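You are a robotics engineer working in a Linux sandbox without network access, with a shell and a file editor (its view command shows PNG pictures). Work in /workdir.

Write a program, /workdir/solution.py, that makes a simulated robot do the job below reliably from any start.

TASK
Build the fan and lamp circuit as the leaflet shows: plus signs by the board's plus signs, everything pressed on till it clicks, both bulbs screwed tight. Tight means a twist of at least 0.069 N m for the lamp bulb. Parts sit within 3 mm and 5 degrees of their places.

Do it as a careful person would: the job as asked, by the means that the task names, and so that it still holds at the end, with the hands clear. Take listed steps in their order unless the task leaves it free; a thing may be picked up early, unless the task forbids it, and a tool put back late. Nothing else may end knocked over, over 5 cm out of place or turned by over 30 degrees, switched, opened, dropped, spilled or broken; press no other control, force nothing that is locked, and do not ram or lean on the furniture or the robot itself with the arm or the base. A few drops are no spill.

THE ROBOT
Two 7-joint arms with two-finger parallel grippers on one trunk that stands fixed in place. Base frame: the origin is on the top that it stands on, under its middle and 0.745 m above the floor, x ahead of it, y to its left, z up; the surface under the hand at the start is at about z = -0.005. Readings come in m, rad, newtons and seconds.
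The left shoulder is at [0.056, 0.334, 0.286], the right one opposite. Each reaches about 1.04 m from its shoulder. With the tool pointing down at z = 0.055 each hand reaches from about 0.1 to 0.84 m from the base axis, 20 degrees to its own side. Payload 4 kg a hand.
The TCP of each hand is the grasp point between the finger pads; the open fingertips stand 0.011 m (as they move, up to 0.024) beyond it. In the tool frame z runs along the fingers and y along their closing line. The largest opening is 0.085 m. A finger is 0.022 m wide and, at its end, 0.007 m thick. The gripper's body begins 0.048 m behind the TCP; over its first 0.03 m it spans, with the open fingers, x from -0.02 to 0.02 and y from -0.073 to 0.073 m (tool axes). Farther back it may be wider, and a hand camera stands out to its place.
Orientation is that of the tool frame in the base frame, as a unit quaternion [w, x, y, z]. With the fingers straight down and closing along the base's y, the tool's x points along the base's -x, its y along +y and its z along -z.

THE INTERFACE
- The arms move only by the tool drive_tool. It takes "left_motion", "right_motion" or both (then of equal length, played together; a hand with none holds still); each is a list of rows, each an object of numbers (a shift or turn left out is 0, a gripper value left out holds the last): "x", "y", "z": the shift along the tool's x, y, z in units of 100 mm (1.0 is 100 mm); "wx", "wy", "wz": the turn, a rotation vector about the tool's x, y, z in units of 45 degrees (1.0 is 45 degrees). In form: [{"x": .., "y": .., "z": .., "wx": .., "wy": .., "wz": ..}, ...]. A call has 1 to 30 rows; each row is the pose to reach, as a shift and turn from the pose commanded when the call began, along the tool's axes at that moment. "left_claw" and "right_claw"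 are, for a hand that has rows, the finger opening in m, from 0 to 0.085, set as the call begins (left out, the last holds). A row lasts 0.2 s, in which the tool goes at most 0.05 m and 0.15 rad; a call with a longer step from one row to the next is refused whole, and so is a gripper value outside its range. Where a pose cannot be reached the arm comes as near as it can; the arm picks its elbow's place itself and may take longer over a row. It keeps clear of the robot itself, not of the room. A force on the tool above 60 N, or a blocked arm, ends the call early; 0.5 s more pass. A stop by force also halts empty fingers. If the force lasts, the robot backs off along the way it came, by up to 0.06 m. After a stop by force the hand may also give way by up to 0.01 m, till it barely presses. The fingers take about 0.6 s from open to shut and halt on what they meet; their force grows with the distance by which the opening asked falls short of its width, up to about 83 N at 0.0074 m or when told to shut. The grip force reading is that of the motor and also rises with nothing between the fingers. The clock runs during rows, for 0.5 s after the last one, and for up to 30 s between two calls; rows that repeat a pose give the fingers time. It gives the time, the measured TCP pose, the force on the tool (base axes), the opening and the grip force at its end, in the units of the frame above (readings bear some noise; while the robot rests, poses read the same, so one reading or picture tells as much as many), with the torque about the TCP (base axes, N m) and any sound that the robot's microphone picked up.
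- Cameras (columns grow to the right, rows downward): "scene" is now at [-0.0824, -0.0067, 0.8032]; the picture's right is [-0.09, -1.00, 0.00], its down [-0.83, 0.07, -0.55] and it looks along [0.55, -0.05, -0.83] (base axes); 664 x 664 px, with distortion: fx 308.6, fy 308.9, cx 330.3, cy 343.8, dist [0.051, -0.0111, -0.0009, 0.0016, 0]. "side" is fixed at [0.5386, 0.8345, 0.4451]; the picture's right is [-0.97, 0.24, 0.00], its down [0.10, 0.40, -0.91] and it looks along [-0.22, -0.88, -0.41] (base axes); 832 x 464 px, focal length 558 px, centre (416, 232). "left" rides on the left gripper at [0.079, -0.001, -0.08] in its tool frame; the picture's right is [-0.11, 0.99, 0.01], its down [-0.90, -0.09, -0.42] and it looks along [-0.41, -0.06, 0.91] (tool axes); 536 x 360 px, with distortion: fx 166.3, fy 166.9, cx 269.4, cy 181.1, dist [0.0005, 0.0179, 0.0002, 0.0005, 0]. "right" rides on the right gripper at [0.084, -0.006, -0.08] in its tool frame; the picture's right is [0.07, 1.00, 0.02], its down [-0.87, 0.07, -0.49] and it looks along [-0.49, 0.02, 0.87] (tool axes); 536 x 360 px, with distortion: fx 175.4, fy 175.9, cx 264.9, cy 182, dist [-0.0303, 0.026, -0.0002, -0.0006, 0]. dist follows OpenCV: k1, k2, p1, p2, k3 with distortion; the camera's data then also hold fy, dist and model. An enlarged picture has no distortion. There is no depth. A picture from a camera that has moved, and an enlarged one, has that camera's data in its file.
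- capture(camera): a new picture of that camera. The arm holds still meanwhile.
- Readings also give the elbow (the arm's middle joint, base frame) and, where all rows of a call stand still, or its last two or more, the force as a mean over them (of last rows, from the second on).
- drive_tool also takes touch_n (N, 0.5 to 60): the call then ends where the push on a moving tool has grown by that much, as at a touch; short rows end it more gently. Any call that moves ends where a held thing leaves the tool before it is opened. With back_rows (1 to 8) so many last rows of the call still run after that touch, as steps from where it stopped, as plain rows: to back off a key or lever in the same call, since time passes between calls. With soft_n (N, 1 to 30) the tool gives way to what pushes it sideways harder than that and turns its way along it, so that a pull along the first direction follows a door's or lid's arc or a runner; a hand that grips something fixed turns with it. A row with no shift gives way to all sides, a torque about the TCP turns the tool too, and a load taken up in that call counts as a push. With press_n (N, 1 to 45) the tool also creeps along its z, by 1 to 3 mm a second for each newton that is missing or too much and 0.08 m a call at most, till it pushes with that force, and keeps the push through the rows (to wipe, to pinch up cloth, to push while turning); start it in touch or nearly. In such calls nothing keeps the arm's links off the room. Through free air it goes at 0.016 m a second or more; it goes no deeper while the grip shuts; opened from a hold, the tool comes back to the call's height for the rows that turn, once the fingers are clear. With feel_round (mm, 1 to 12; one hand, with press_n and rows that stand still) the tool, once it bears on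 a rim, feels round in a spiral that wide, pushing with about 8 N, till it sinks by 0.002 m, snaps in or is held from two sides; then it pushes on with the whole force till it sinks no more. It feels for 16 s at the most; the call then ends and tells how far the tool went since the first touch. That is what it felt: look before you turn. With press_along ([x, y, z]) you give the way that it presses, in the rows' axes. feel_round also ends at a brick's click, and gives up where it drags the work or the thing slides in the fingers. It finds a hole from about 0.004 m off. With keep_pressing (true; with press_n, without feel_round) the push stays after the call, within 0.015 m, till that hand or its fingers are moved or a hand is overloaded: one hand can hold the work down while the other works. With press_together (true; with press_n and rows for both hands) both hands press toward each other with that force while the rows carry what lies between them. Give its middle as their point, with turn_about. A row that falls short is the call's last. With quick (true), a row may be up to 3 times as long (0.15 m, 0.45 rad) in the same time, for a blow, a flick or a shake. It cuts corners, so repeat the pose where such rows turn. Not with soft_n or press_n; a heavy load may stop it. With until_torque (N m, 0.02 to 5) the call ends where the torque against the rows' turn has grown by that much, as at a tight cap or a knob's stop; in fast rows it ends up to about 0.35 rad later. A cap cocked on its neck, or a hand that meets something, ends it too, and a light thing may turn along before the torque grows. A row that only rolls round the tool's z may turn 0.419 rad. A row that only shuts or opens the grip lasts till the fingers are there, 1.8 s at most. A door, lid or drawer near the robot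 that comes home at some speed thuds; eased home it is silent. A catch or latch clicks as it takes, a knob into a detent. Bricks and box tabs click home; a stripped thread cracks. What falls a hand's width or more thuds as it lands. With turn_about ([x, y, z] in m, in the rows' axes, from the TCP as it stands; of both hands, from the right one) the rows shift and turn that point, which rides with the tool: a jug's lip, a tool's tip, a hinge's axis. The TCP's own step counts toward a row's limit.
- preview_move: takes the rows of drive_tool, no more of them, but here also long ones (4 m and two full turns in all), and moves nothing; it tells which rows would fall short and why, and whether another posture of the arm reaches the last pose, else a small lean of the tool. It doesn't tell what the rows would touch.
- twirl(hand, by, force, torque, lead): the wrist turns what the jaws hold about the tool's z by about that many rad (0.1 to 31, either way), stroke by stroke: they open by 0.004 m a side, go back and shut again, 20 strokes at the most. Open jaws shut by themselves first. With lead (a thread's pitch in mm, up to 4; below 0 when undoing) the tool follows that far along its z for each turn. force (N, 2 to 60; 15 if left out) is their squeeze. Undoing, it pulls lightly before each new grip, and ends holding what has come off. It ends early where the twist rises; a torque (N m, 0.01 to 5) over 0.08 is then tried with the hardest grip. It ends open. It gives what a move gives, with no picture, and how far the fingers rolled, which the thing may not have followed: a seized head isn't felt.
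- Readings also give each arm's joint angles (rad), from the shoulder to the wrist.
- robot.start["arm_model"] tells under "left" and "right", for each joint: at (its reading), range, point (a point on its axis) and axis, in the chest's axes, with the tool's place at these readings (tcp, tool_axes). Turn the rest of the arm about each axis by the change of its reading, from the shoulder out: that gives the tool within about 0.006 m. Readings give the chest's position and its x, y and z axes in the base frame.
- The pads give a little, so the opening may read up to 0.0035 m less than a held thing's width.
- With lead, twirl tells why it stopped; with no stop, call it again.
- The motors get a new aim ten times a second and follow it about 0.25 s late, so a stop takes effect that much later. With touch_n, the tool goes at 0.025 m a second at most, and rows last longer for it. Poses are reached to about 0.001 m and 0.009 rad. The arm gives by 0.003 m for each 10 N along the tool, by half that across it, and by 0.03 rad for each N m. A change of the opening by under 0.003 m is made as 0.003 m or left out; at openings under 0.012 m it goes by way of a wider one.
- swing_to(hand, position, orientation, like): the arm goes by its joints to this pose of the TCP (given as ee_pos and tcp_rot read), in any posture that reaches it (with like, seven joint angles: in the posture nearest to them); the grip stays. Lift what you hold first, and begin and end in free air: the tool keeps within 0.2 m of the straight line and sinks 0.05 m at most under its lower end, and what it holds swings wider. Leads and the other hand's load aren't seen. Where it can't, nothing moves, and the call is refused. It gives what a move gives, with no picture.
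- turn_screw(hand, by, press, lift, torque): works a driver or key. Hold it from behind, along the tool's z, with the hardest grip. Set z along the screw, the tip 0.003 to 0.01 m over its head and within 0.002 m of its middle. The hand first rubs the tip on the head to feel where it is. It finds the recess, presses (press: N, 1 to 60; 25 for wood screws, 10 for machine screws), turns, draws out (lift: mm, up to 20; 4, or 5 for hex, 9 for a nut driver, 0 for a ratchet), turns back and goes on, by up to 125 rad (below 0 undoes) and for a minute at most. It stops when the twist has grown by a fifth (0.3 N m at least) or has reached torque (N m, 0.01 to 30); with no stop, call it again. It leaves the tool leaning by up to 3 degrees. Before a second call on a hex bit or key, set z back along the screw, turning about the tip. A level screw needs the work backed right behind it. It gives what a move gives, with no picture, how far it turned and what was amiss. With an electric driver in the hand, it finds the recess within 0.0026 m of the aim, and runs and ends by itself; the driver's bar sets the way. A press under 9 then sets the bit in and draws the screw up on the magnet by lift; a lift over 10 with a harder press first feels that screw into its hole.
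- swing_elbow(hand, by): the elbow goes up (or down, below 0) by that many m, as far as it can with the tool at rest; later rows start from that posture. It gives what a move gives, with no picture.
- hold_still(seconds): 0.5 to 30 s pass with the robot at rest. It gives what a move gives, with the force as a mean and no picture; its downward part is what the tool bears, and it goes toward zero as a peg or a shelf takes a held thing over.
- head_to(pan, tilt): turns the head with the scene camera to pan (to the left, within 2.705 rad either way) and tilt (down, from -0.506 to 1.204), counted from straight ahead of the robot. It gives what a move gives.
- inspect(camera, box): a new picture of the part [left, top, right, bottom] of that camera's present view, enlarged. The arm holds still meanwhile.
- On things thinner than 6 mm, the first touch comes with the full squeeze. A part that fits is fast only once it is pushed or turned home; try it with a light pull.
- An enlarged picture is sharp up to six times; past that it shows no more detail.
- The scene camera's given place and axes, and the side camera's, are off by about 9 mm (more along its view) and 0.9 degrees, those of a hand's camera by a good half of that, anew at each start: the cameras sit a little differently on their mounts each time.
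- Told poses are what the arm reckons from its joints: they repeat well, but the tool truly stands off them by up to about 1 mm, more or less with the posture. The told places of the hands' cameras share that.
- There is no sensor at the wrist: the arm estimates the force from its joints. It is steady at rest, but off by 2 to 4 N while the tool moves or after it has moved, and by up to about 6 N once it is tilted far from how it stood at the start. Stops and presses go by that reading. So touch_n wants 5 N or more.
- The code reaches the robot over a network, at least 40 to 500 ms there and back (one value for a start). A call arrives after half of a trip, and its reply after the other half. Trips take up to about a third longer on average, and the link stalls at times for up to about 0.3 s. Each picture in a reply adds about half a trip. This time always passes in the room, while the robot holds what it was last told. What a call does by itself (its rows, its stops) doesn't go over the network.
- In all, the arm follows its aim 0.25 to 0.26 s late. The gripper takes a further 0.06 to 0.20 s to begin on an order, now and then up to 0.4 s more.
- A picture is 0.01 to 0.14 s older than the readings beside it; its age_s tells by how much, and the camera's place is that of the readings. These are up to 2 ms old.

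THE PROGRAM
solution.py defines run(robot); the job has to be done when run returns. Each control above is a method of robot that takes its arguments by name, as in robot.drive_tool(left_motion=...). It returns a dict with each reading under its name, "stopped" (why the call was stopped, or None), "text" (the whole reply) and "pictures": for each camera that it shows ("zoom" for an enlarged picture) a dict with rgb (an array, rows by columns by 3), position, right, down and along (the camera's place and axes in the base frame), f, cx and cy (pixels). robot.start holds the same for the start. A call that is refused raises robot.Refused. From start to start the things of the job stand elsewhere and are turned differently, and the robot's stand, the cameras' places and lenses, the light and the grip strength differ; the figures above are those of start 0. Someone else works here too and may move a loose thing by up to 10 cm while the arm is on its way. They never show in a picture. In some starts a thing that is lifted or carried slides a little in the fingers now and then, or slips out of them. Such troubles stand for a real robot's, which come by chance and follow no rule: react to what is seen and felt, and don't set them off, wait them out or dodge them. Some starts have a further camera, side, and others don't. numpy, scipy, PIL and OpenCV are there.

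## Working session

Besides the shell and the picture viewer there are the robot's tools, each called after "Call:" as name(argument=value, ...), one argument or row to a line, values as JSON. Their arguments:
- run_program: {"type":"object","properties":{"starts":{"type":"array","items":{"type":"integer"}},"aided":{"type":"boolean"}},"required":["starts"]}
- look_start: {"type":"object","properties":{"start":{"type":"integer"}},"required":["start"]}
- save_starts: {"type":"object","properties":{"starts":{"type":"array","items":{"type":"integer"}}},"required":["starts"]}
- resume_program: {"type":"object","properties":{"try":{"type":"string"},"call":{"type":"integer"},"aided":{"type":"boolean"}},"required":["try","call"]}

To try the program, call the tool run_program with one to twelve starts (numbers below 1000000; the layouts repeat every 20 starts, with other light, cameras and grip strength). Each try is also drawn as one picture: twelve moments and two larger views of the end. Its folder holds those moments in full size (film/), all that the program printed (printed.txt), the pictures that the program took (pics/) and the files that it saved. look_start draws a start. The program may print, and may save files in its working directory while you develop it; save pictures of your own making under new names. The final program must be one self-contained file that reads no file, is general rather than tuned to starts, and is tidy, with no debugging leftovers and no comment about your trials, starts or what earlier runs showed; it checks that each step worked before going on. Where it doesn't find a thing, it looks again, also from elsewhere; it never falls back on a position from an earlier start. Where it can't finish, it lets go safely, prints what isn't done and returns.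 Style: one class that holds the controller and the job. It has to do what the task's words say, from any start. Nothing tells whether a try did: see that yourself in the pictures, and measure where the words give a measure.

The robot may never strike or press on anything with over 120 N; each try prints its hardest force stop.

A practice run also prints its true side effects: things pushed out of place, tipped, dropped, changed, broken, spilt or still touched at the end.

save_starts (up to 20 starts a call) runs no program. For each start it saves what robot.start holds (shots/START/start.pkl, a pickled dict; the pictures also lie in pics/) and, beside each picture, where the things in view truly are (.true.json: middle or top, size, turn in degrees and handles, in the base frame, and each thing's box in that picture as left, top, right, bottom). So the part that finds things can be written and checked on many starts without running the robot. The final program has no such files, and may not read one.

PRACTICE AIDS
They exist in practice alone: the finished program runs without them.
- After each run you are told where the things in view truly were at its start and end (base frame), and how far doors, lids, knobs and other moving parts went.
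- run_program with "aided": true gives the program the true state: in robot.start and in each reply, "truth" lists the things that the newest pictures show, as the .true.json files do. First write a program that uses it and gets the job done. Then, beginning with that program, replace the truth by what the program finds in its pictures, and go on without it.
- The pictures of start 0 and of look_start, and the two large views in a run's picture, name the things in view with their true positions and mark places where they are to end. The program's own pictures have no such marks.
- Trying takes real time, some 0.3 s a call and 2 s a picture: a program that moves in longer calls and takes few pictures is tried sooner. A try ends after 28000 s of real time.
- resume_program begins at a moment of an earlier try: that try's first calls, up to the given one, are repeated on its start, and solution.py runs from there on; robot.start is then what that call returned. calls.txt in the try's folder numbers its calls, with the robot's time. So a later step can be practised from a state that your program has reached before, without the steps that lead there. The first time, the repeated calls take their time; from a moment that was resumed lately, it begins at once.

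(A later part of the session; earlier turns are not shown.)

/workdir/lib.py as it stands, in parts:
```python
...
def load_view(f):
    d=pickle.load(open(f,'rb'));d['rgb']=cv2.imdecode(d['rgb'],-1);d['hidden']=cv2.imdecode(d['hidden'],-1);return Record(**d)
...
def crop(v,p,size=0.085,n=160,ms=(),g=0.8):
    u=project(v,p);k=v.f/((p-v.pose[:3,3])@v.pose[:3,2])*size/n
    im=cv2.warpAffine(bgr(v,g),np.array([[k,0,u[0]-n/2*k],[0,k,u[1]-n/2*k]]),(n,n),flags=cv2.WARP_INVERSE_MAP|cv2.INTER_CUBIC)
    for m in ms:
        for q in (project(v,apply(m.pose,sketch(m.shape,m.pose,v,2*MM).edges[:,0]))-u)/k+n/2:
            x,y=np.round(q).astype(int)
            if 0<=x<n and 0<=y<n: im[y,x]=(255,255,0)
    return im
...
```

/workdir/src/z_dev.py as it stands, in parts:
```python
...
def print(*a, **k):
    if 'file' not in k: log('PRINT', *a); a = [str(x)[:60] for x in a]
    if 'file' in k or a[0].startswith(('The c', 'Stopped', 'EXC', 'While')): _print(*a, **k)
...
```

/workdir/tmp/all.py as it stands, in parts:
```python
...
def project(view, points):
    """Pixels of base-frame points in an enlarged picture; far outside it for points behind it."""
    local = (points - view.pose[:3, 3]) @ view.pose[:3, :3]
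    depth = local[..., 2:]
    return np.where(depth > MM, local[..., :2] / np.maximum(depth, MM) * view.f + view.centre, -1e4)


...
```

```bash
cd /workdir && grep -n -E "PLAN fan" -A60 runs/025_start159/log.txt | grep -v "measure" | cut -c1-220 | sed -n 1,62p; ls runs/025_start159 | grep -v '^v0' | head -40
```

```text
974:PLAN fan right lean 0 play 16 at [0.261 0.154] -> right lean 0 play 16 at [ 0.353 -0.078] w 14.1 True
975-  #759 t=1733.0 swing L dq=0.02 p=[0.299,0.5506,0.4356] F=[1.2,-2.4,-2.3] w=0.031 g=0.0
976-  #760 t=1735.3 swing L dq=0.003 p=[0.0601,0.6307,0.3701] F=[0.9,-0.2,-3.0] w=0.031 g=0.1
977-  #761 t=1739.6 swing R dq=0.009 p=[0.2604,0.1543,0.1355] F=[-0.7,-0.7,-0.7] w=0.0367 g=0.0
978-  #762 picture right f=449.5
979- review False
980-  #763 picture right f=1009.9
982-  #764 t=1741.8 drive R claw=0.0301 d=[-1.4,-0.5,87.1] n=3 p=[0.26,0.1561,0.0489] F=[-1.6,2.0,0.9] w=0.0299 g=0.0
983-  #765 picture right f=707.6
985-  #766 t=1744.2 drive R touch_n=10 d=[-0.0,0.3,22.9] n=1 p=[0.2601,0.1554,0.0251] F=[-0.6,-0.4,-0.4] w=0.0299 g=0.0
986-  #767 t=1745.4 drive R claw=0.0 d=[0.0,0.0,0.0] n=1 p=[0.2601,0.1553,0.0264] F=[-0.6,-0.3,-0.7] w=0.014 g=88.0
987-  #768 t=1747.2 drive R d=[0.1,-0.3,-104.4] n=6 p=[0.26,0.1554,0.1303] F=[-0.1,0.0,1.1] w=0.014 g=87.4
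988-  #769 t=1749.0 swing R dq=0.013 p=[0.3454,-0.0119,0.1777] F=[-1.0,0.5,0.5] w=0.014 g=87.9
989-  #770 t=1750.2 drive R claw=0.026 d=[0.0,0.0,0.0] n=1 p=[0.3453,-0.0116,0.1775] F=[-1.0,0.5,0.6] w=0.0263 g=0.1 | heard: thud
990-  #771 t=1751.4 drive R claw=0.0 d=[0.0,0.0,0.0] n=1 p=[0.3453,-0.0116,0.1775] F=[-1.1,0.4,0.7] w=0.0 g=63.6
991-PRINT fan: DROPPED at [ 0.35 -0.01  0.18]; trying again
992-  #772 t=1753.1 swing R dq=0.014 p=[0.2885,0.0284,0.1925] F=[-0.8,-0.8,-0.5] w=0.0 g=63.4
993-  #773 picture right f=436.8
994-  #774 picture right f=312.2
995-  #775 t=1757.5 swing R dq=0.016 p=[0.3626,0.0255,0.2019] F=[-1.6,-0.2,-1.2] w=0.0 g=62.7
996-  #776 picture right f=388.5
997-  #777 picture right f=325.9
998-  #778 t=1763.6 swing R dq=0.031 p=[0.3966,-0.0468,0.198] F=[-1.0,1.1,0.7] w=0.0 g=63.4
999-  #779 picture right f=452.1
1000-  #780 picture right f=344.0
1001-  #781 t=1771.1 swing R dq=0.02 p=[0.2753,0.0232,0.1953] F=[-1.2,0.4,0.6] w=0.0 g=63.4
1002-  #782 picture right f=452.1
1003-  #783 picture right f=344.0
1004- FOUND []
1005-  #784 t=1797.0 swing R dq=0.021 p=[0.3159,0.0507,0.1928] F=[-1.8,-0.7,0.0] w=0.0 g=63.0
1006-  #785 picture right f=436.8
1007-  #786 picture right f=313.6
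1008-  #787 t=1802.7 swing R dq=0.026 p=[0.3635,0.0247,0.2021] F=[-0.5,1.7,-0.1] w=0.0 g=63.6
1009-  #788 picture right f=390.7
1010-  #789 picture right f=325.9
1011-  #790 t=1808.8 swing R dq=0.014 p=[0.3968,-0.047,0.198] F=[0.1,-0.7,0.2] w=0.0 g=63.4
1012-  #791 picture right f=455.2
1013-  #792 picture right f=344.0
1014-  #793 t=1816.3 swing R dq=0.029 p=[0.2752,0.0231,0.1953] F=[-0.7,-1.3,-0.4] w=0.0 g=64.0
1015-  #794 picture right f=452.1
1016-  #795 picture right f=344.0
1017- FOUND []
1018-  #796 t=1841.1 swing R dq=0.057 p=[0.2725,-0.1179,0.3704] F=[-2.1,0.7,0.2] w=0.0 g=63.7
1019-  #797 t=1845.1 swing L dq=0.081 p=[0.4984,0.3668,0.2572] F=[-0.2,0.2,-2.2] w=0.031 g=0.1
1020-  #798 picture left f=150.2
1021-  #799 picture left f=278.2
1022-  #800 picture left f=275.8
1023-  #801 picture left f=278.0
1024-  #802 picture left f=275.5
1025-  #803 picture left f=882.2
1026-  #804 picture left f=882.2
1027-  #805 picture left f=882.2
1028-  #806 picture left f=885.8
1029-  #807 picture left f=883.4
1030- review False
1031-  #808 t=1853.3 swing L dq=0.018 p=[0.2553,0.3639,0.2572] F=[1.9,1.3,-3.3] w=0.031 g=0.0
1032-  #809 picture left f=150.2
1033-  #810 picture left f=278.2
1034-  #811 picture left f=275.8
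big.pkl
calls.txt
film
film.png
joints.txt
log.txt
pics
printed.txt
s0149.pkl
s0166.pkl
s0187.pkl
s0206.pkl
s0225.pkl
s0297.pkl
s0316.pkl
s0425.pkl
s0512.pkl
s0545.pkl
s0587.pkl
s0605.pkl
s0638.pkl
s0707.pkl
s0758.pkl
s1034.pkl
solution.py
v1001.pkl
v1018.pkl
v1019.pkl
v1021.pkl
v1033.pkl
v1039.pkl
v1040.pkl
v1041.pkl
v1042.pkl
v1043.pkl
v1044.pkl
```

```bash
cd /workdir && cat src/e_match.py
```

```text
# ---------------------------------------------------------------- finding parts in pictures

# Hue and its tolerance in degrees, and the least saturation.
HUES = {"red": (2, 13, 0.3), "orange": (26, 10, 0.35), "yellow": (50, 8, 0.25), "gold": (46, 14, 0.3),
        "green": (126, 18, 0.15), "teal": (172, 24, 0.15), "blue": (218, 13, 0.2), "navy": (226, 15, 0.15),
        "purple": (272, 18, 0.15), "pink": (340, 17, 0.17)}
# The range of log brightness, against the board's face in the same light.
GREYS = {"white": (-0.55, 2), "steel": (-1.5, 2), "black": (-5, -0.6)}
# Places round the board (in its frame) at which to look for parts, and where to look from.
STATIONS = ((-0.32, 0.13, 0), (-0.3, -0.15, 0), (0, -0.2, 0), (0.3, -0.15, 0), (0.32, 0.13, 0))
SEARCH_OFFSETS = np.array([[0, 0, 0.35], [0.14, 0.05, 0.32], [0.02, -0.15, 0.32], [-0.05, 0.15, 0.32]])
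COMPASS = np.array([X, -X, Y, -Y])
# Steps to each side in a search for a pose: along x, y and z, and about them.
SWEEPING, SLIDING, LYING = (25, 25, 1, 0, 0, 0), (4, 4, 0, 0, 0, 0), (2, 2, 0, 0, 0, 2)
FLOATING, TUMBLING = (2, 2, 3, 0, 0, 0), (1, 1, 1, 1, 1, 1)
FACE_TINT = np.array([0.0, 0.0, -0.08], np.float32)  # the board's face against white, as log colour


def ramp(values, start, end):
    return np.clip((values - start) / (end - start), 0, 1)


def standing_out(view, colours, ground):
    """How surely each pixel is not of the ground's colour (0 to 1), and the light's strength there."""
    off, light = (colours - ground) @ CHROMA, (colours - ground).mean(2)
    window = (int(0.12 * view.f / view.pose[2, 3]),) * 2
    for limit in (0.1, 0.07, 0.05):
        plain = ((norm(off, axis=2) < limit) & (view.hidden == 0)).astype(np.float32)
        off -= cv2.blur(off * plain[..., None], window) / (cv2.blur(plain, window) + 0.05)[..., None]
    level = np.median(light[plain > 0][::7]) if plain.mean() > 0.02 else 0.0
    return np.maximum(ramp(norm(off, axis=2), 0.04, 0.1), ramp(light - level, 0.45, 0.65)), light - level


def edge_field(view):
    """For each pixel the sharpness of an edge through it, times the cosine and sine of twice its angle."""
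    colours = cv2.GaussianBlur(log_colours(view), (0, 0), 1)
    colours = np.dstack([colours.mean(2), 1.5 * colours @ CHROMA])
    across, down = (cv2.Sobel(colours, -1, *order, scale=1 / 8) for order in ((1, 0), (0, 1)))
    power = (across**2 + down**2).sum(2)
    scale = cv2.dilate(power, np.ones((5, 5))) + 8 * np.median(power[::3, ::3]) + 1e-4
    return np.dstack([(across**2 - down**2).sum(2), 2 * (across * down).sum(2)]) / scale[..., None]


def study(view, ground):
    """Prepares a picture for matching: how well each pixel suits each colour (-1 to 1), and its edges."""
    colours = cv2.GaussianBlur(log_colours(view), (0, 0), 1.3)
    strange, light = standing_out(view, colours, ground)
    light += (ground - view.palette.face).mean()
    hue, saturation, _ = cv2.split(cv2.cvtColor(np.exp(colours - view.palette.face + FACE_TINT), cv2.COLOR_RGB2HSV))

    @lru_cache(None)
    def suits(colour):
        match = 0.7
        if colour in HUES:
            middle, tolerance, least = HUES[colour]
            off = np.abs((hue - middle + 180) % 360 - 180)
            match = ramp(off, tolerance + 12, tolerance - 3) * ramp(saturation, 0.7 * least, 1.3 * least)
        elif colour in GREYS:
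            low, high = GREYS[colour]
            match = ramp(saturation, 0.35, 0.2) * ramp(np.minimum(light - low, high - light), -0.25, 0.1)
        return (strange * (0.6 + 1.4 * match) - 1).astype(np.float32)

    return Record(view=view, suits=suits, strange=strange, edges=edge_field(view))


def rate_poses(studied, shape, poses, blur):
    """How well a part fits a picture in poses close to one another: in colour, in its edges, and how much shows."""
    view, central = studied.view, poses[len(poses) // 2]
    drawn = sketch(shape, central, view, np.clip(2 * blur, 2 * MM, 3 * MM))
    edges = drawn.edges[::2 if blur > MM else 1]

    def read(image, points):
        pixels = project(view, carried(poses, points))
        shown = sample(view.hidden, pixels, 1) == 0
        return sample(image, pixels, 0), shown

    colour, count = np.zeros(len(poses)), np.zeros(len(poses))
    for piece in np.unique(drawn.pieces):
        values, shown = read(studied.suits(shape.colours[piece]), drawn.surface[drawn.pieces == piece])
        colour, count = colour + (values * shown).sum(1), count + shown.sum(1)
    values, shown = read(studied.suits(shape.colours[0]), drawn.halo)
    colour -= (np.maximum(values, 0) * shown).sum(1)
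    start, end = (project(view, apply(central, edges[:, 0] + length * edges[:, 1])) for length in (0, MM))
    angles = 2 * heading((end - start).T)
    spread = blur * view.f / (apply(inv(view.pose) @ central, shape.middle)[2])
    values, shown = read(cv2.GaussianBlur(studied.edges, (0, 0), spread) * np.hypot(1, spread), edges[:, 0])
    outline = -((values[..., 0] * np.cos(angles) + values[..., 1] * np.sin(angles)) * shown).sum(1)
    return colour / max(count.max(), 1), outline / max(shown.sum(1).max(), 1), count / len(drawn.surface)


def best_match(studies, shape, pose, step, counts):
    """The pose, on a grid round a given one, in which a part fits some pictures best."""
    steps = [step * np.arange(-count, count + 1) for count in counts]
    if not shape.symmetry and pose[2, 2] > 0.9:
        steps[5] = [0]
    offsets, pivot = np.array(list(product(*steps[:3]))), apply(pose, shape.middle)
    turned = [shift(pivot) @ turn(np.divide(twist, 0.7 * shape.radius)) @ shift(-pivot) @ pose
              for twist in product(*steps[3:])]
    poses = np.repeat(turned, len(offsets), 0)
    poses[:, :3, 3] += np.tile(offsets, (len(turned), 1))
    colour, outline, shown = np.mean([rate_poses(studied, shape, poses, 0.6 * step) for studied in studies], 0)
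    best = (colour + outline).argmax()
    return Record(shape=shape, pose=poses[best], colour=colour[best], outline=outline[best], shown=shown[best],
                  quality=(colour[best] + outline[best]) / 2 * np.sqrt(shown[best]))


def sharpen(studies, shape, pose, steps, counts=LYING):
    for step in steps:
        match = best_match(studies, shape, pose, step * MM, counts)
        pose = match.pose
    return match


def quality_of(match):
    return match.quality


def mismatch(eye, shape, pose, other):
    """How far a part's corners in two poses seem apart at most, as a length across the line of sight."""
    ways = [unit(apply(either, shape.corners) - eye) for either in (pose, other)]
    return norm(ways[0] - ways[1], axis=1).max() * norm(apply(pose, shape.middle) - eye)


def promise_of(match):
    return 3 * match.colour + match.outline


def find_resting(studied, shape, mark, spot, level, unusual):
    """The best pose of a part that rests on a level, with a point of it seen in the direction of a spot."""
    pixel, rough = project(studied.view, spot), []
    for pose in rest_poses(shape, unusual):
        point = apply(pose, mark)
        moved = shift(on_level(studied.view, pixel, level + point[2]) - point) @ pose
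        rough.append(best_match([studied], shape, moved, 3 * MM, SLIDING))
    rough.sort(key=promise_of, reverse=True)
    if rough[0].colour < 0.1:
        return rough[0]
    ways_up = {tuple(np.round(match.pose[2, :3], 2)): match for match in reversed(rough[3:])}
    match = max((sharpen([studied], shape, match.pose, (1.5, 0.6)) for match in (*rough[:3], *ways_up.values())),
                key=quality_of)
    return sharpen([studied], shape, match.pose, (0.5, 0.2))


def colour_votes(studied, colour, places, known):
    """How much of a colour shows in the direction of some places, apart from known parts."""
    view = studied.view
    explained = covered(view, [part for part in known if colour in part.shape.colours], MM) > 0
    spread = 5 * MM * view.f / norm(view.pose[:3, 3] - places.mean(0))
    suits = cv2.GaussianBlur(np.where(explained, 0, np.maximum(studied.suits(colour), 0)), (0, 0), spread)
    return sample(suits, project(view, places)[None], 0)[0]


def crispness_of(match):
    return match.colour + 2 * match.outline


def find_adrift(studies, shape, starts, counts):
    """The best pose, at any tilt, of a part near one of some poses, from pictures taken from several sides."""
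    rough = sorted((best_match(studies, shape, pose, 3.3 * MM, counts) for pose in starts), key=crispness_of)
    match = max((sharpen(studies, shape, match.pose, (3, 2, 1.5, 1, 0.7), TUMBLING) for match in rough[-24:]),
                key=crispness_of)
    return sharpen(studies, shape, match.pose, (0.7, 0.5, 0.3, 0.2), TUMBLING)


def wood_around(studied, match):
    """The share of a match's surroundings in which a picture shows the bare top."""
    view = studied.view
    pixels = project(view, apply(match.pose, sketch(match.shape, match.pose, view, 3 * MM).halo))[None]
    return np.mean((sample(studied.strange, pixels, 1) < 0.9) & (sample(view.hidden, pixels, 1) == 0))


def is_gone(studied, part):
    """Whether a picture plainly shows that a part is no longer in its place."""
    view = studied.view
    if not in_picture(view, project(view, middle_of(part))) or unit(view.pose[:3, 3] - middle_of(part))[2] < 0.7:
        return False
    colour, _, shown = rate_poses(studied, part.shape, part.pose[None], MM)
    return shown[0] > 0.7 and colour[0] < 0


def covered(view, parts, margin):
    """The pixels that are hidden, or lie within a margin of some parts."""
    image = view.hidden.copy()
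    around = margin * np.vstack([np.eye(3), -np.eye(3)])
    for part in parts:
        for piece in part.shape.pieces:
            paint_hull(image, view, (apply(part.pose, piece)[:, None] + around).reshape(-1, 3))
    return image


def colour_spots(studied, colour, skipped, table):
    """The places, just above the table, of patches that have a colour and about a part's size."""
    view = studied.view
    mask = ((studied.suits(colour) > 0.3) & (skipped == 0)).astype(np.uint8)
    _, _, sizes, middles = cv2.connectedComponentsWithStats(cv2.morphologyEx(mask, cv2.MORPH_OPEN, np.ones((3, 3))))
    spots = on_level(view, middles[1:], table + 12 * MM)
    areas = sizes[1:, cv2.CC_STAT_AREA] * ((spots - view.pose[:3, 3]) @ view.pose[:3, 2] / view.f / MM) ** 2
    steep = unit(view.pose[:3, 3] - spots)[:, 2] > 0.68
    return [spots[index] for index in np.argsort(-areas) if steep[index] and 90 < areas[index] < 4500]


def identify(studied, shapes, spot, level, unusual):
    """The ways in which a thing near a spot matches some shapes. A grey one has to lie in the open."""
    matches = [find_resting(studied, shape, mark, near, level, unusual)
               for shape in shapes for colour, mark in shape.hallmarks[:1 + unusual]
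               for near in colour_spots(studied, colour, studied.view.hidden, level) if norm(near - spot) < 0.035]
    return [match for match in matches if match.shape.colours[0] in HUES or wood_around(studied, match) > 0.6]


def map_clutter(sights, table):
    """Where the wooden top is bare, and a grid of distances from whatever else stands on it.

    A thing is taken to reach as high as no picture shows wood behind it.
    """
    grid = level_grid(MAP_LOW, MAP_HIGH, table, MAP_CELL)
    codes = [(1 + (sight.strange > 0.5).astype(np.uint8)) * (sight.view.hidden == 0) for sight in sights]
    votes = np.array([sample(code, project(sight.view, grid), 0) for sight, code in zip(sights, codes)])
    bare = (votes == 1).sum(0) > 0.15 * (votes == 2).sum(0)
    taken = ndimage.binary_opening((votes == 2).any(0) & ~bare, np.ones((2, 2)))
    columns = grid[taken][:, None] + np.arange(MAP_LEVELS)[:, None] * MAP_CELL * Z
    clear = np.zeros(columns.shape[:2], bool)
    for sight, code in zip(sights, codes):
        pixels = np.clip(np.round(project(sight.view, columns)).astype(int) + 1, 0, np.add(code.shape[::-1], 1))
        clear |= np.pad(ndimage.binary_erosion(code == 1, iterations=2), 1)[pixels[..., 1], pixels[..., 0]]
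    free = np.ones((*bare.shape, MAP_LEVELS), bool)
    free[taken] = np.cumsum(clear, axis=1) > 0
    return bare, ((ndimage.distance_transform_edt(free) - 0.5) * MAP_CELL).astype(np.float32)
```

```bash
cd /workdir && cat src/d_parts.py src/f_grasp.py; cat > t37.py <<'E'
from t15 import *
d='runs/025_start159'
ims=[]
for f in sorted(glob.glob(d+'/v*.pkl')):
    n=int(f[-8:-4])
    if n<772 or n>1000: continue
    v=load_view(f)
    T=v.truth
    if isinstance(T,dict): T=T.get('things',T)
    t=[t for t in T if t['name']=='fan']
    if not t: continue
    p=np.array(t[0]['centre']);u=project(v,p)
    if v.f>500 and 50<u[0]<v.rgb.shape[1]-50 and 50<u[1]<v.rgb.shape[0]-50:
        print(n,v.f,t[0]['centre'],t[0]['tilt']);ims.append(crop(v,p,0.12,200))
cv2.imwrite('tmp/a.png',np.hstack(ims[:6]))
E
python3 t37.py; ./lb 025_start159 | tail -22
```

```text
# ---------------------------------------------------------------- the parts
# Millimetres of a kit at scale 1. A part's origin is the middle of its underside; x runs along it,
# toward its plus sign if it has one. It is made of convex pieces, of which the first is its body.


def cuboid(start, end, width, low, high):
    return np.array(list(product((start, end), (-width / 2, width / 2), (low, high))), float)


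def lathe(*profile, x=0.0):
    """An upright round piece, from pairs of radius and height."""
    angles = np.arange(16) * np.pi / 8
    return np.array([[x + radius * np.cos(angle), radius * np.sin(angle), height]
                     for radius, height in profile for angle in angles])


def barrel(start, end, radius, height):
    return lathe((radius, start), (radius, end), x=height)[:, ::-1]


def blade(angle):
    outline = ((6, 3.0), (19.5, 7.4), (25, 7.3), (29.7, 2.0))
    corners = [[x, y, 5.2 + rise + 0.28 * y] for x, half in outline for y in (-half, half) for rise in (0, 1)]
    return apply(turn(angle * Z), corners)


def block(colour, *pieces):
    rivets = [("gold", lathe((3.4, 16), (3.4, 16.5), x=x)) for x in (-18.2, 18.2)]
    return [(colour, cuboid(-23.8, 23.8, 21.7, 0, 15.8)), *pieces, *rivets, *SOCKETS]


def bulb(colour):
    dome = lathe((9.5, 10), (10, 17), (9.1, 22), (6.5, 26.7), (3, 29.3))
    return [(colour, dome), ("steel", lathe((11, 0), (11, 10)))]


SOCKETS = [("any", lathe((3, -0.1), (3, 0), x=side * STUD_SPACING / 2)) for side in (-1, 1)]
POST = ("gold", lathe((4.9, 16), (4.9, 24.7)))
PIECES = {
    "bridge": block("blue", ("gold", cuboid(-15, 15, 5, 16, 16.4))),
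    "fuse": block("white", ("steel", barrel(-9.7, 9.7, 2.3, 19))),
    "diode": block("purple", ("black", barrel(-9, 6, 3, 19)), ("red", cuboid(6, 16, 18, 16, 16.2)),
                   ("white", cuboid(9.5, 12.5, 10.5, 16, 16.4))),
    "resistor": block("yellow", ("any", barrel(-8, 8, 3.3, 19))),
    "buzzer": block("black", ("black", lathe((9.2, 16), (9.2, 27)))),
    "capacitor": block("teal", ("navy", lathe((6.7, 16), (6.7, 32)))),
    "red lamp": block("red", POST),
    "green lamp": block("green", POST),
    "motor": block("orange", ("steel", lathe((10.1, 16), (10.1, 40.6))), ("steel", lathe((1.4, 40.6), (1.4, 51)))),
    "red bulb": bulb("red"),
    "green bulb": bulb("green"),
    "fan": [("pink", lathe((7.5, 0), (7.5, 21), (4.2, 25.8)))] + [("pink", blade(k * 120 * DEG)) for k in range(3)],
    "power pack": [("steel", cuboid(-30, 30, 34, 0, 30)), ("black", cuboid(-27.5, 10, 30, 30, 30.2)),
                   ("red", cuboid(10, 27.5, 30, 30, 30.2)), ("white", cuboid(12, 25.6, 4, 30, 30.4)),
                   ("white", cuboid(16.8, 20.8, 13.6, 30, 30.4)), ("white", cuboid(-25.5, -12, 4, 30, 30.4)), *SOCKETS],
}
SYMMETRY = {"diode": 360, "power pack": 360, "fan": 120, "red bulb": 0, "green bulb": 0}  # degrees; else 180
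PACKED_LYING = ("motor", "capacitor", "red bulb", "green bulb")
BULB_LEAN = 98 * DEG  # a bulb on its side rests on collar and dome


def piece_edges(corners, hull):
    """Points along a convex piece's edges, with each edge's direction and the normals of its two faces."""
    rows = []
    for face, others in enumerate(hull.neighbors):
        for skip, other in enumerate(others):
            normals = hull.equations[[face, other], :3]
            if face < other and normals[0] @ normals[1] < 0.999:
                start, end = corners[np.delete(hull.simplices[face], skip)]
                count = int(norm(end - start) / (1.5 * MM) + 0.5)
                rows += [np.r_[start + (k + 0.5) / count * (end - start), unit(end - start), normals.ravel()]
                         for k in range(count)]
    return np.reshape(rows, (-1, 4, 3))


@lru_cache(None)
def shape_of(kind, scale):
    """All that is needed to draw a part and to keep clear of it, in metres."""
    colours, pieces = zip(*[(colour, corners * scale) for colour, corners in PIECES[kind]])
    hulls = [ConvexHull(piece) for piece in pieces]
    planes = [np.unique(np.round(hull.equations, 7), axis=0) for hull in hulls]
    middles = np.array([(piece.min(0) + piece.max(0)) / 2 for piece in pieces])
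    corners, telling = np.vstack(pieces), (colours.index("red"), 0) if kind == "power pack" else (0,)
    return Record(
        kind=kind, scale=scale, colours=colours, pieces=pieces, corners=corners, middle=middles[0],
        radius=norm(corners - middles[0], axis=1).max(), symmetry=SYMMETRY.get(kind, 180),
        middles=middles, halves=np.array([np.ptp(piece, axis=0) / 2 for piece in pieces]),
        hallmarks=[(colours[piece], middles[piece]) for piece in telling],
        planes=np.vstack(planes), starts=np.cumsum([0] + [len(rows) for rows in planes[:-1]]),
        edges=np.vstack([piece_edges(*pair) for pair in zip(pieces, hulls)]))


def middle_of(part):
    return apply(part.pose, part.shape.middle)


def top_of(part):
    return apply(part.pose, part.shape.corners)[:, 2].max()


def part_gap(part, points):
    """Signed distance from the boxes round a part's pieces."""
    local = (points - part.pose[:3, 3]) @ part.pose[:3, :3]
    beyond = np.abs(local[..., None, :] - part.shape.middles) - part.shape.halves
    return (norm(np.maximum(beyond, 0), axis=-1) + np.minimum(beyond.max(-1), 0)).min(-1)


def resting(shape, tilt):
    """The pose of a tilted part that rests on the level z = 0, with its middle over the origin."""
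    return shift(np.r_[-apply(tilt, shape.middle)[:2], -apply(tilt, shape.corners)[:, 2].min()]) @ tilt


@lru_cache(None)
def rest_tilts(kind):
    """The ways up in which a part lies still: on those faces of its hull that are under its middle of mass."""
    if "bulb" in kind:
        return [turn(angle * X) for angle in (0, BULB_LEAN, -BULB_LEAN)]
    pieces = [corners for _, corners in PIECES[kind] if np.ptp(corners[:, 2]) > 1]
    mass = np.average([piece.mean(0) for piece in pieces], 0, [ConvexHull(piece).volume for piece in pieces])
    planes = np.unique(np.round(ConvexHull(np.vstack(pieces)).equations, 5), axis=0)
    downs = []
    for plane in planes[np.argsort(-planes @ [*mass, 1])]:
        foot = mass - plane @ [*mass, 1] * plane[:3]
        if (planes @ [*foot, 1]).max() < 0.005 and all(down @ plane[:3] < np.cos(22 * DEG) for down in downs):
            downs.append(plane[:3])
    return [turn(np.arccos(-down[2]) * unit(np.cross(Z, down) + 1e-9 * X)) for down in downs]


def halfway_tilts(kind):
    """Groups of tilts at which a part may be set down on its way to standing. Let go at a slant, the fan rights itself."""
    if kind == "fan":
        return [[turn(-angle * DEG * Y) @ turn(k * 120 * DEG * Z) for k in range(3)] for angle in (25, 40, 127)]
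    groups = [[tilt for tilt in rest_tilts(kind) if abs(tilt[2, :3] @ axis) > 0.98] for axis in (Y, X)]
    return [tilts for tilts in groups if tilts]


def rest_poses(shape, unusual):
    """The ways in which a part may lie and that look different, at headings all round."""
    poses = []
    for tilt in rest_tilts(shape.kind):
        level = abs(tilt[2, 2]) > 0.99
        usual = tilt[2, 2] > 0.99 or (abs(tilt[2, 1]) > 0.98 and shape.kind in PACKED_LYING)
        if (usual or unusual) and (level or (heading(tilt[2]) / DEG + 1) % 360 < (shape.symmetry or 180)):
            yaws = range(0, (shape.symmetry or 1) if level else 360, 15)
            poses += [turn(yaw * DEG * Z) @ resting(shape, tilt) for yaw in yaws]
    return poses


def tumbled_poses(shape):
    """Poses at all kinds of tilts and headings, with the part's middle at the origin."""
    rolls = range(0, 181 if shape.symmetry in (0, 180) else 360, 45)
    return [turn(yaw * DEG * Z) @ turn(pitch * DEG * Y) @ turn(roll * DEG * X) @ shift(-shape.middle)
            for yaw, pitch, roll in product(range(0, 360, 20), (-70, -35, 0, 35, 70), rolls)]


def cast(shape, eye, ways):
    """How far rays go, in their own lengths, till they meet a part, and which piece they meet."""
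    rates = (ways @ shape.planes[:, :3].T + 1e-12).astype(np.float32)
    lengths = (-shape.planes @ np.r_[eye, 1]).astype(np.float32) / rates
    enter = np.maximum.reduceat(np.where(rates < 0, lengths, -np.inf), shape.starts, axis=1)
    leave = np.minimum.reduceat(np.where(rates > 0, lengths, np.inf), shape.starts, axis=1)
    enter[enter > leave] = np.inf
    return enter.min(1), enter.argmin(1)


def sketch(shape, pose, view, spacing):
    """What a camera sees of a part: points on its pieces, just outside it and on its edges."""
    eye = apply(inv(pose), view.pose[:3, 3])
    toward = unit(shape.middle - eye)
    across = unit(np.cross(toward, [0.8, 0.5, 0.03]))
    steps = np.arange(-shape.radius - 5 * MM, shape.radius + 5 * MM, spacing)[:, None]
    grid = (shape.middle + steps * across + steps[:, None] * np.cross(toward, across)).reshape(-1, 3)
    depths, pieces = cast(shape, eye, grid - eye)
    hit = np.isfinite(depths)
    away = ndimage.distance_transform_edt(~hit.reshape(len(steps), -1)).ravel() * spacing
    facing = (shape.edges[:, 2:] * (eye - shape.edges[:, :1])).sum(2) > 0
    crease = (shape.edges[:, 2] * shape.edges[:, 3]).sum(1) < 0.5
    edges = shape.edges[(facing[:, 0] != facing[:, 1]) | (facing.all(1) & crease)]
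    edges = edges[cast(shape, eye, edges[:, 0] - eye)[0] > 1 - 0.1 * MM / norm(eye)]
    return Record(surface=eye + (grid[hit] - eye) * depths[hit, None], pieces=pieces[hit], edges=edges[:, :2],
                  halo=grid[(away > 1.2 * spacing) & (away < 2 * spacing + MM)])


# ---------------------------------------------------------------- grasps and the leaflet's steps

PAD_HALF = 11 * MM
HOVER = 0.11  # the hand comes and goes this far above a grasp
FINGER_PLAYS = np.array([16, 11, 7]) * MM  # the fingers come down opened by this much more than a part's width
STEEPEST, EASY_LEAN, STEEPEST_PRESS, EASY_PRESS = np.array([60, 35, 40, 15]) * DEG
GUARD = 10  # newtons at which a careful move stops
TIGHT = 0.15  # N m; well over the least twist that the task asks for
CLICKS = {"snap", "click"}
ATTEMPTS = 14
STOPOVER_COST, NO_MOVE = 3.0, (np.inf, None, None)
PITCHES = (0, 10, 20, 30, 40, 55, 90, 125)
ROLLS = (0, 15, 30, 45, 50, 55, 60, 75, 90, 105, 120, 130, 145, 165, 180)
PINCH = 6 * MM  # how far the fingertips overlap a part where there is no room for more
BLADE_TOP, BLADE_PINCH = 7.5, (15, 0, 5.7)  # on the fan at scale 1
STEPS = (
    ("bridge", "middle bridge"), ("bridge", "corner bridge"), ("bridge", "near bridge"),
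    ("diode", "diode"), ("fuse", "fuse"), ("resistor", "left resistor"), ("resistor", "right resistor"),
    ("buzzer", "buzzer"), ("capacitor", "capacitor"), ("red lamp", "left lamp"), ("green lamp", "right lamp"),
    ("motor", "motor"), ("red bulb", "left lamp"), ("green bulb", "right lamp"), ("fan", "motor"),
    ("power pack", "power pack"),
)
# Heights above the board, at scale 1, at which a part's underside first touches and at which it is home.
HEIGHTS = {"red bulb": (25, 16), "green bulb": (25, 16), "fan": (52, 42)}
BLOCK_HEIGHTS = (9, 0)


def is_round(shape):
    return shape.kind in HEIGHTS


def deep_tips(lean, half, low, high):
    """Where the fingertips go to be as deep as keeps them off the faces that a part may rest on."""
    sink, spread = PAD_HALF * np.abs([np.sin(lean), np.cos(lean)])
    height = low + sink + (2.2 * MM if abs(lean) > 40 * DEG else 3.5 * MM)
    if abs(lean) > 122 * DEG:
        height = min(height + 2 * spread, high - 2.2 * MM - sink)
    return [-np.sign(lean) * min(sink, max(half - 2.2 * MM - spread, 0)), 0, height]


@lru_cache(None)
def grasps_of(kind, scale):
    """Tool poses in a part's frame. Mere pinches, and those by the ends or by top and underside, cost more."""
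    shape, grasps = shape_of(kind, scale), []
    halves = shape.halves[1 if "bulb" in kind else 0]
    for yaw in range(0, 360, 30 if is_round(shape) else 90):
        by_ends = yaw % 180 == 90 and kind != "fan"
        half, width = halves[int(by_ends)], 2 * halves[1 - by_ends]
        leans = np.array(ROLLS if by_ends else PITCHES) * DEG
        ways = [(lean, deep_tips(lean, half, BLADE_TOP * scale * (kind == "fan"), 2 * halves[2]), 0)
                for lean in np.unique([leans, -leans]) if kind != "fan" or abs(lean) < 45 * DEG]
        if not is_round(shape):
            ways += [(lean, [(half - PINCH) * np.sin(lean), 0, halves[2] + (halves[2] - PINCH) * np.cos(lean)], 2.5)
                     for lean in np.arange(-90, 181, 90) * DEG]
        elif kind == "fan" and yaw % 120 == 0:
            ways += [(lean * DEG, np.multiply(BLADE_PINCH, scale), 2.5) for lean in (80, 95, 135)]
        for lean, tips, cost in ways:
            pose = turn(yaw * DEG * Z) @ shift(tips) @ turn(lean * Y) @ DOWN @ shift(-fingertip(width) * Z)
            grasps.append(Record(pose=pose, width=width, lean=lean, cost=cost + 0.7 * (by_ends > is_round(shape))))
    height = shape.corners[:, 2].max()
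    for yaw, roll in product((-22, 0, 22, 158, 180, 202) * (kind != "fan"), (0, np.pi)):
        pose = shift(height / 2 * Z) @ turn(yaw * DEG * Z) @ turn(90 * DEG * X) @ turn(roll * Z)
        pose = pose @ shift((2.5 * MM - fingertip(height)) * Z)
        grasps.append(Record(pose=pose, width=height, lean=90 * DEG, cost=4))
    return grasps


def lean_of(tools):
    """The angle between the fingers and straight down."""
    return np.arccos(np.clip(-tools[..., 2, 2], -1, 1))


def cost_of(option):
    return option.cost
 held TRUE [-0.3 0. 0.6] tilt 1/0
PLAN green bulb left 0 at [0.46 0.28] -> left 0 at [ 0.384 -0.026] w 20.7 True
 held TRUE [ 1.5 -0.5 -1. ] tilt 0/0
 #750 t=1603.3 drive L touch_n=6 d=[-0.0,-0.1,20.5] n=11 p=[0.3831,-0.0257,0.0507] F=[-1.6,1.3,-2.0] w=0.0205 g=87.6 STOP touch
 SEAT [-0.7 -0.2 3.3]
PLAN fan right 0 at [0.261 0.154] -> right 0 at [ 0.353 -0.078] w 14.1 True
 #770 t=1750.2 drive R claw=0.026 n=1 p=[0.3453,-0.0116,0.1775] F=[-1.0,0.5,0.6] w=0.0263 g=0.1 | heard: thud
PRINT fan: DROPPED at [ 0.35 -0.01 0.18]
 FOUND []
 FOUND []
PRINT Stopped the fan can't be found
PLAN power pack right 0 at [ 0.417 -0.32 ] -> right 0 at [0.365 0.089] w 32.0 True
 held TRUE [ 0.2 -0. -0.5] tilt 0/0
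PRINT power pack: the arm falls short
 held TRUE [ 1.1 -0.1 0.4] tilt 0/0
PLAN power pack right 0 at [ 0.417 -0.32 ] -> right 0 at [0.365 0.089] w 32.0 True
 held TRUE [-0. 0.2 0. ] tilt 0/0
PRINT power pack: the arm falls short
 held TRUE [ 0.6 -0.1 -0.6] tilt 0/0
PLAN power pack right 20 at [ 0.417 -0.32 ] -> right 20 at [0.365 0.089] w 32.0 True
 held TRUE [ 0.4 -0. -0. ] tilt 0/0
 #1029 t=2158.6 drive R touch_n=6 d=[-7.0,0.0,19.2] n=11 p=[0.3618,0.09,0.0404] F=[-0.7,0.4,0.7] w=0.032 g=87.4 STOP touchTraceback (most recent call last):
  File "/workdir/t37.py", line 15, in <module>
    cv2.imwrite('tmp/a.png',np.hstack(ims[:6]))
                            ~~~~~~~~~^^^^^^^^^
    return _nx.concatenate(arrs, 1, dtype=dtype, casting=casting)
           ~~~~~~~~~~~~~~~^^^^^^^^^^^^^^^^^^^^^^^^^^^^^^^^^^^^^^^
ValueError: need at least one array to concatenate
```

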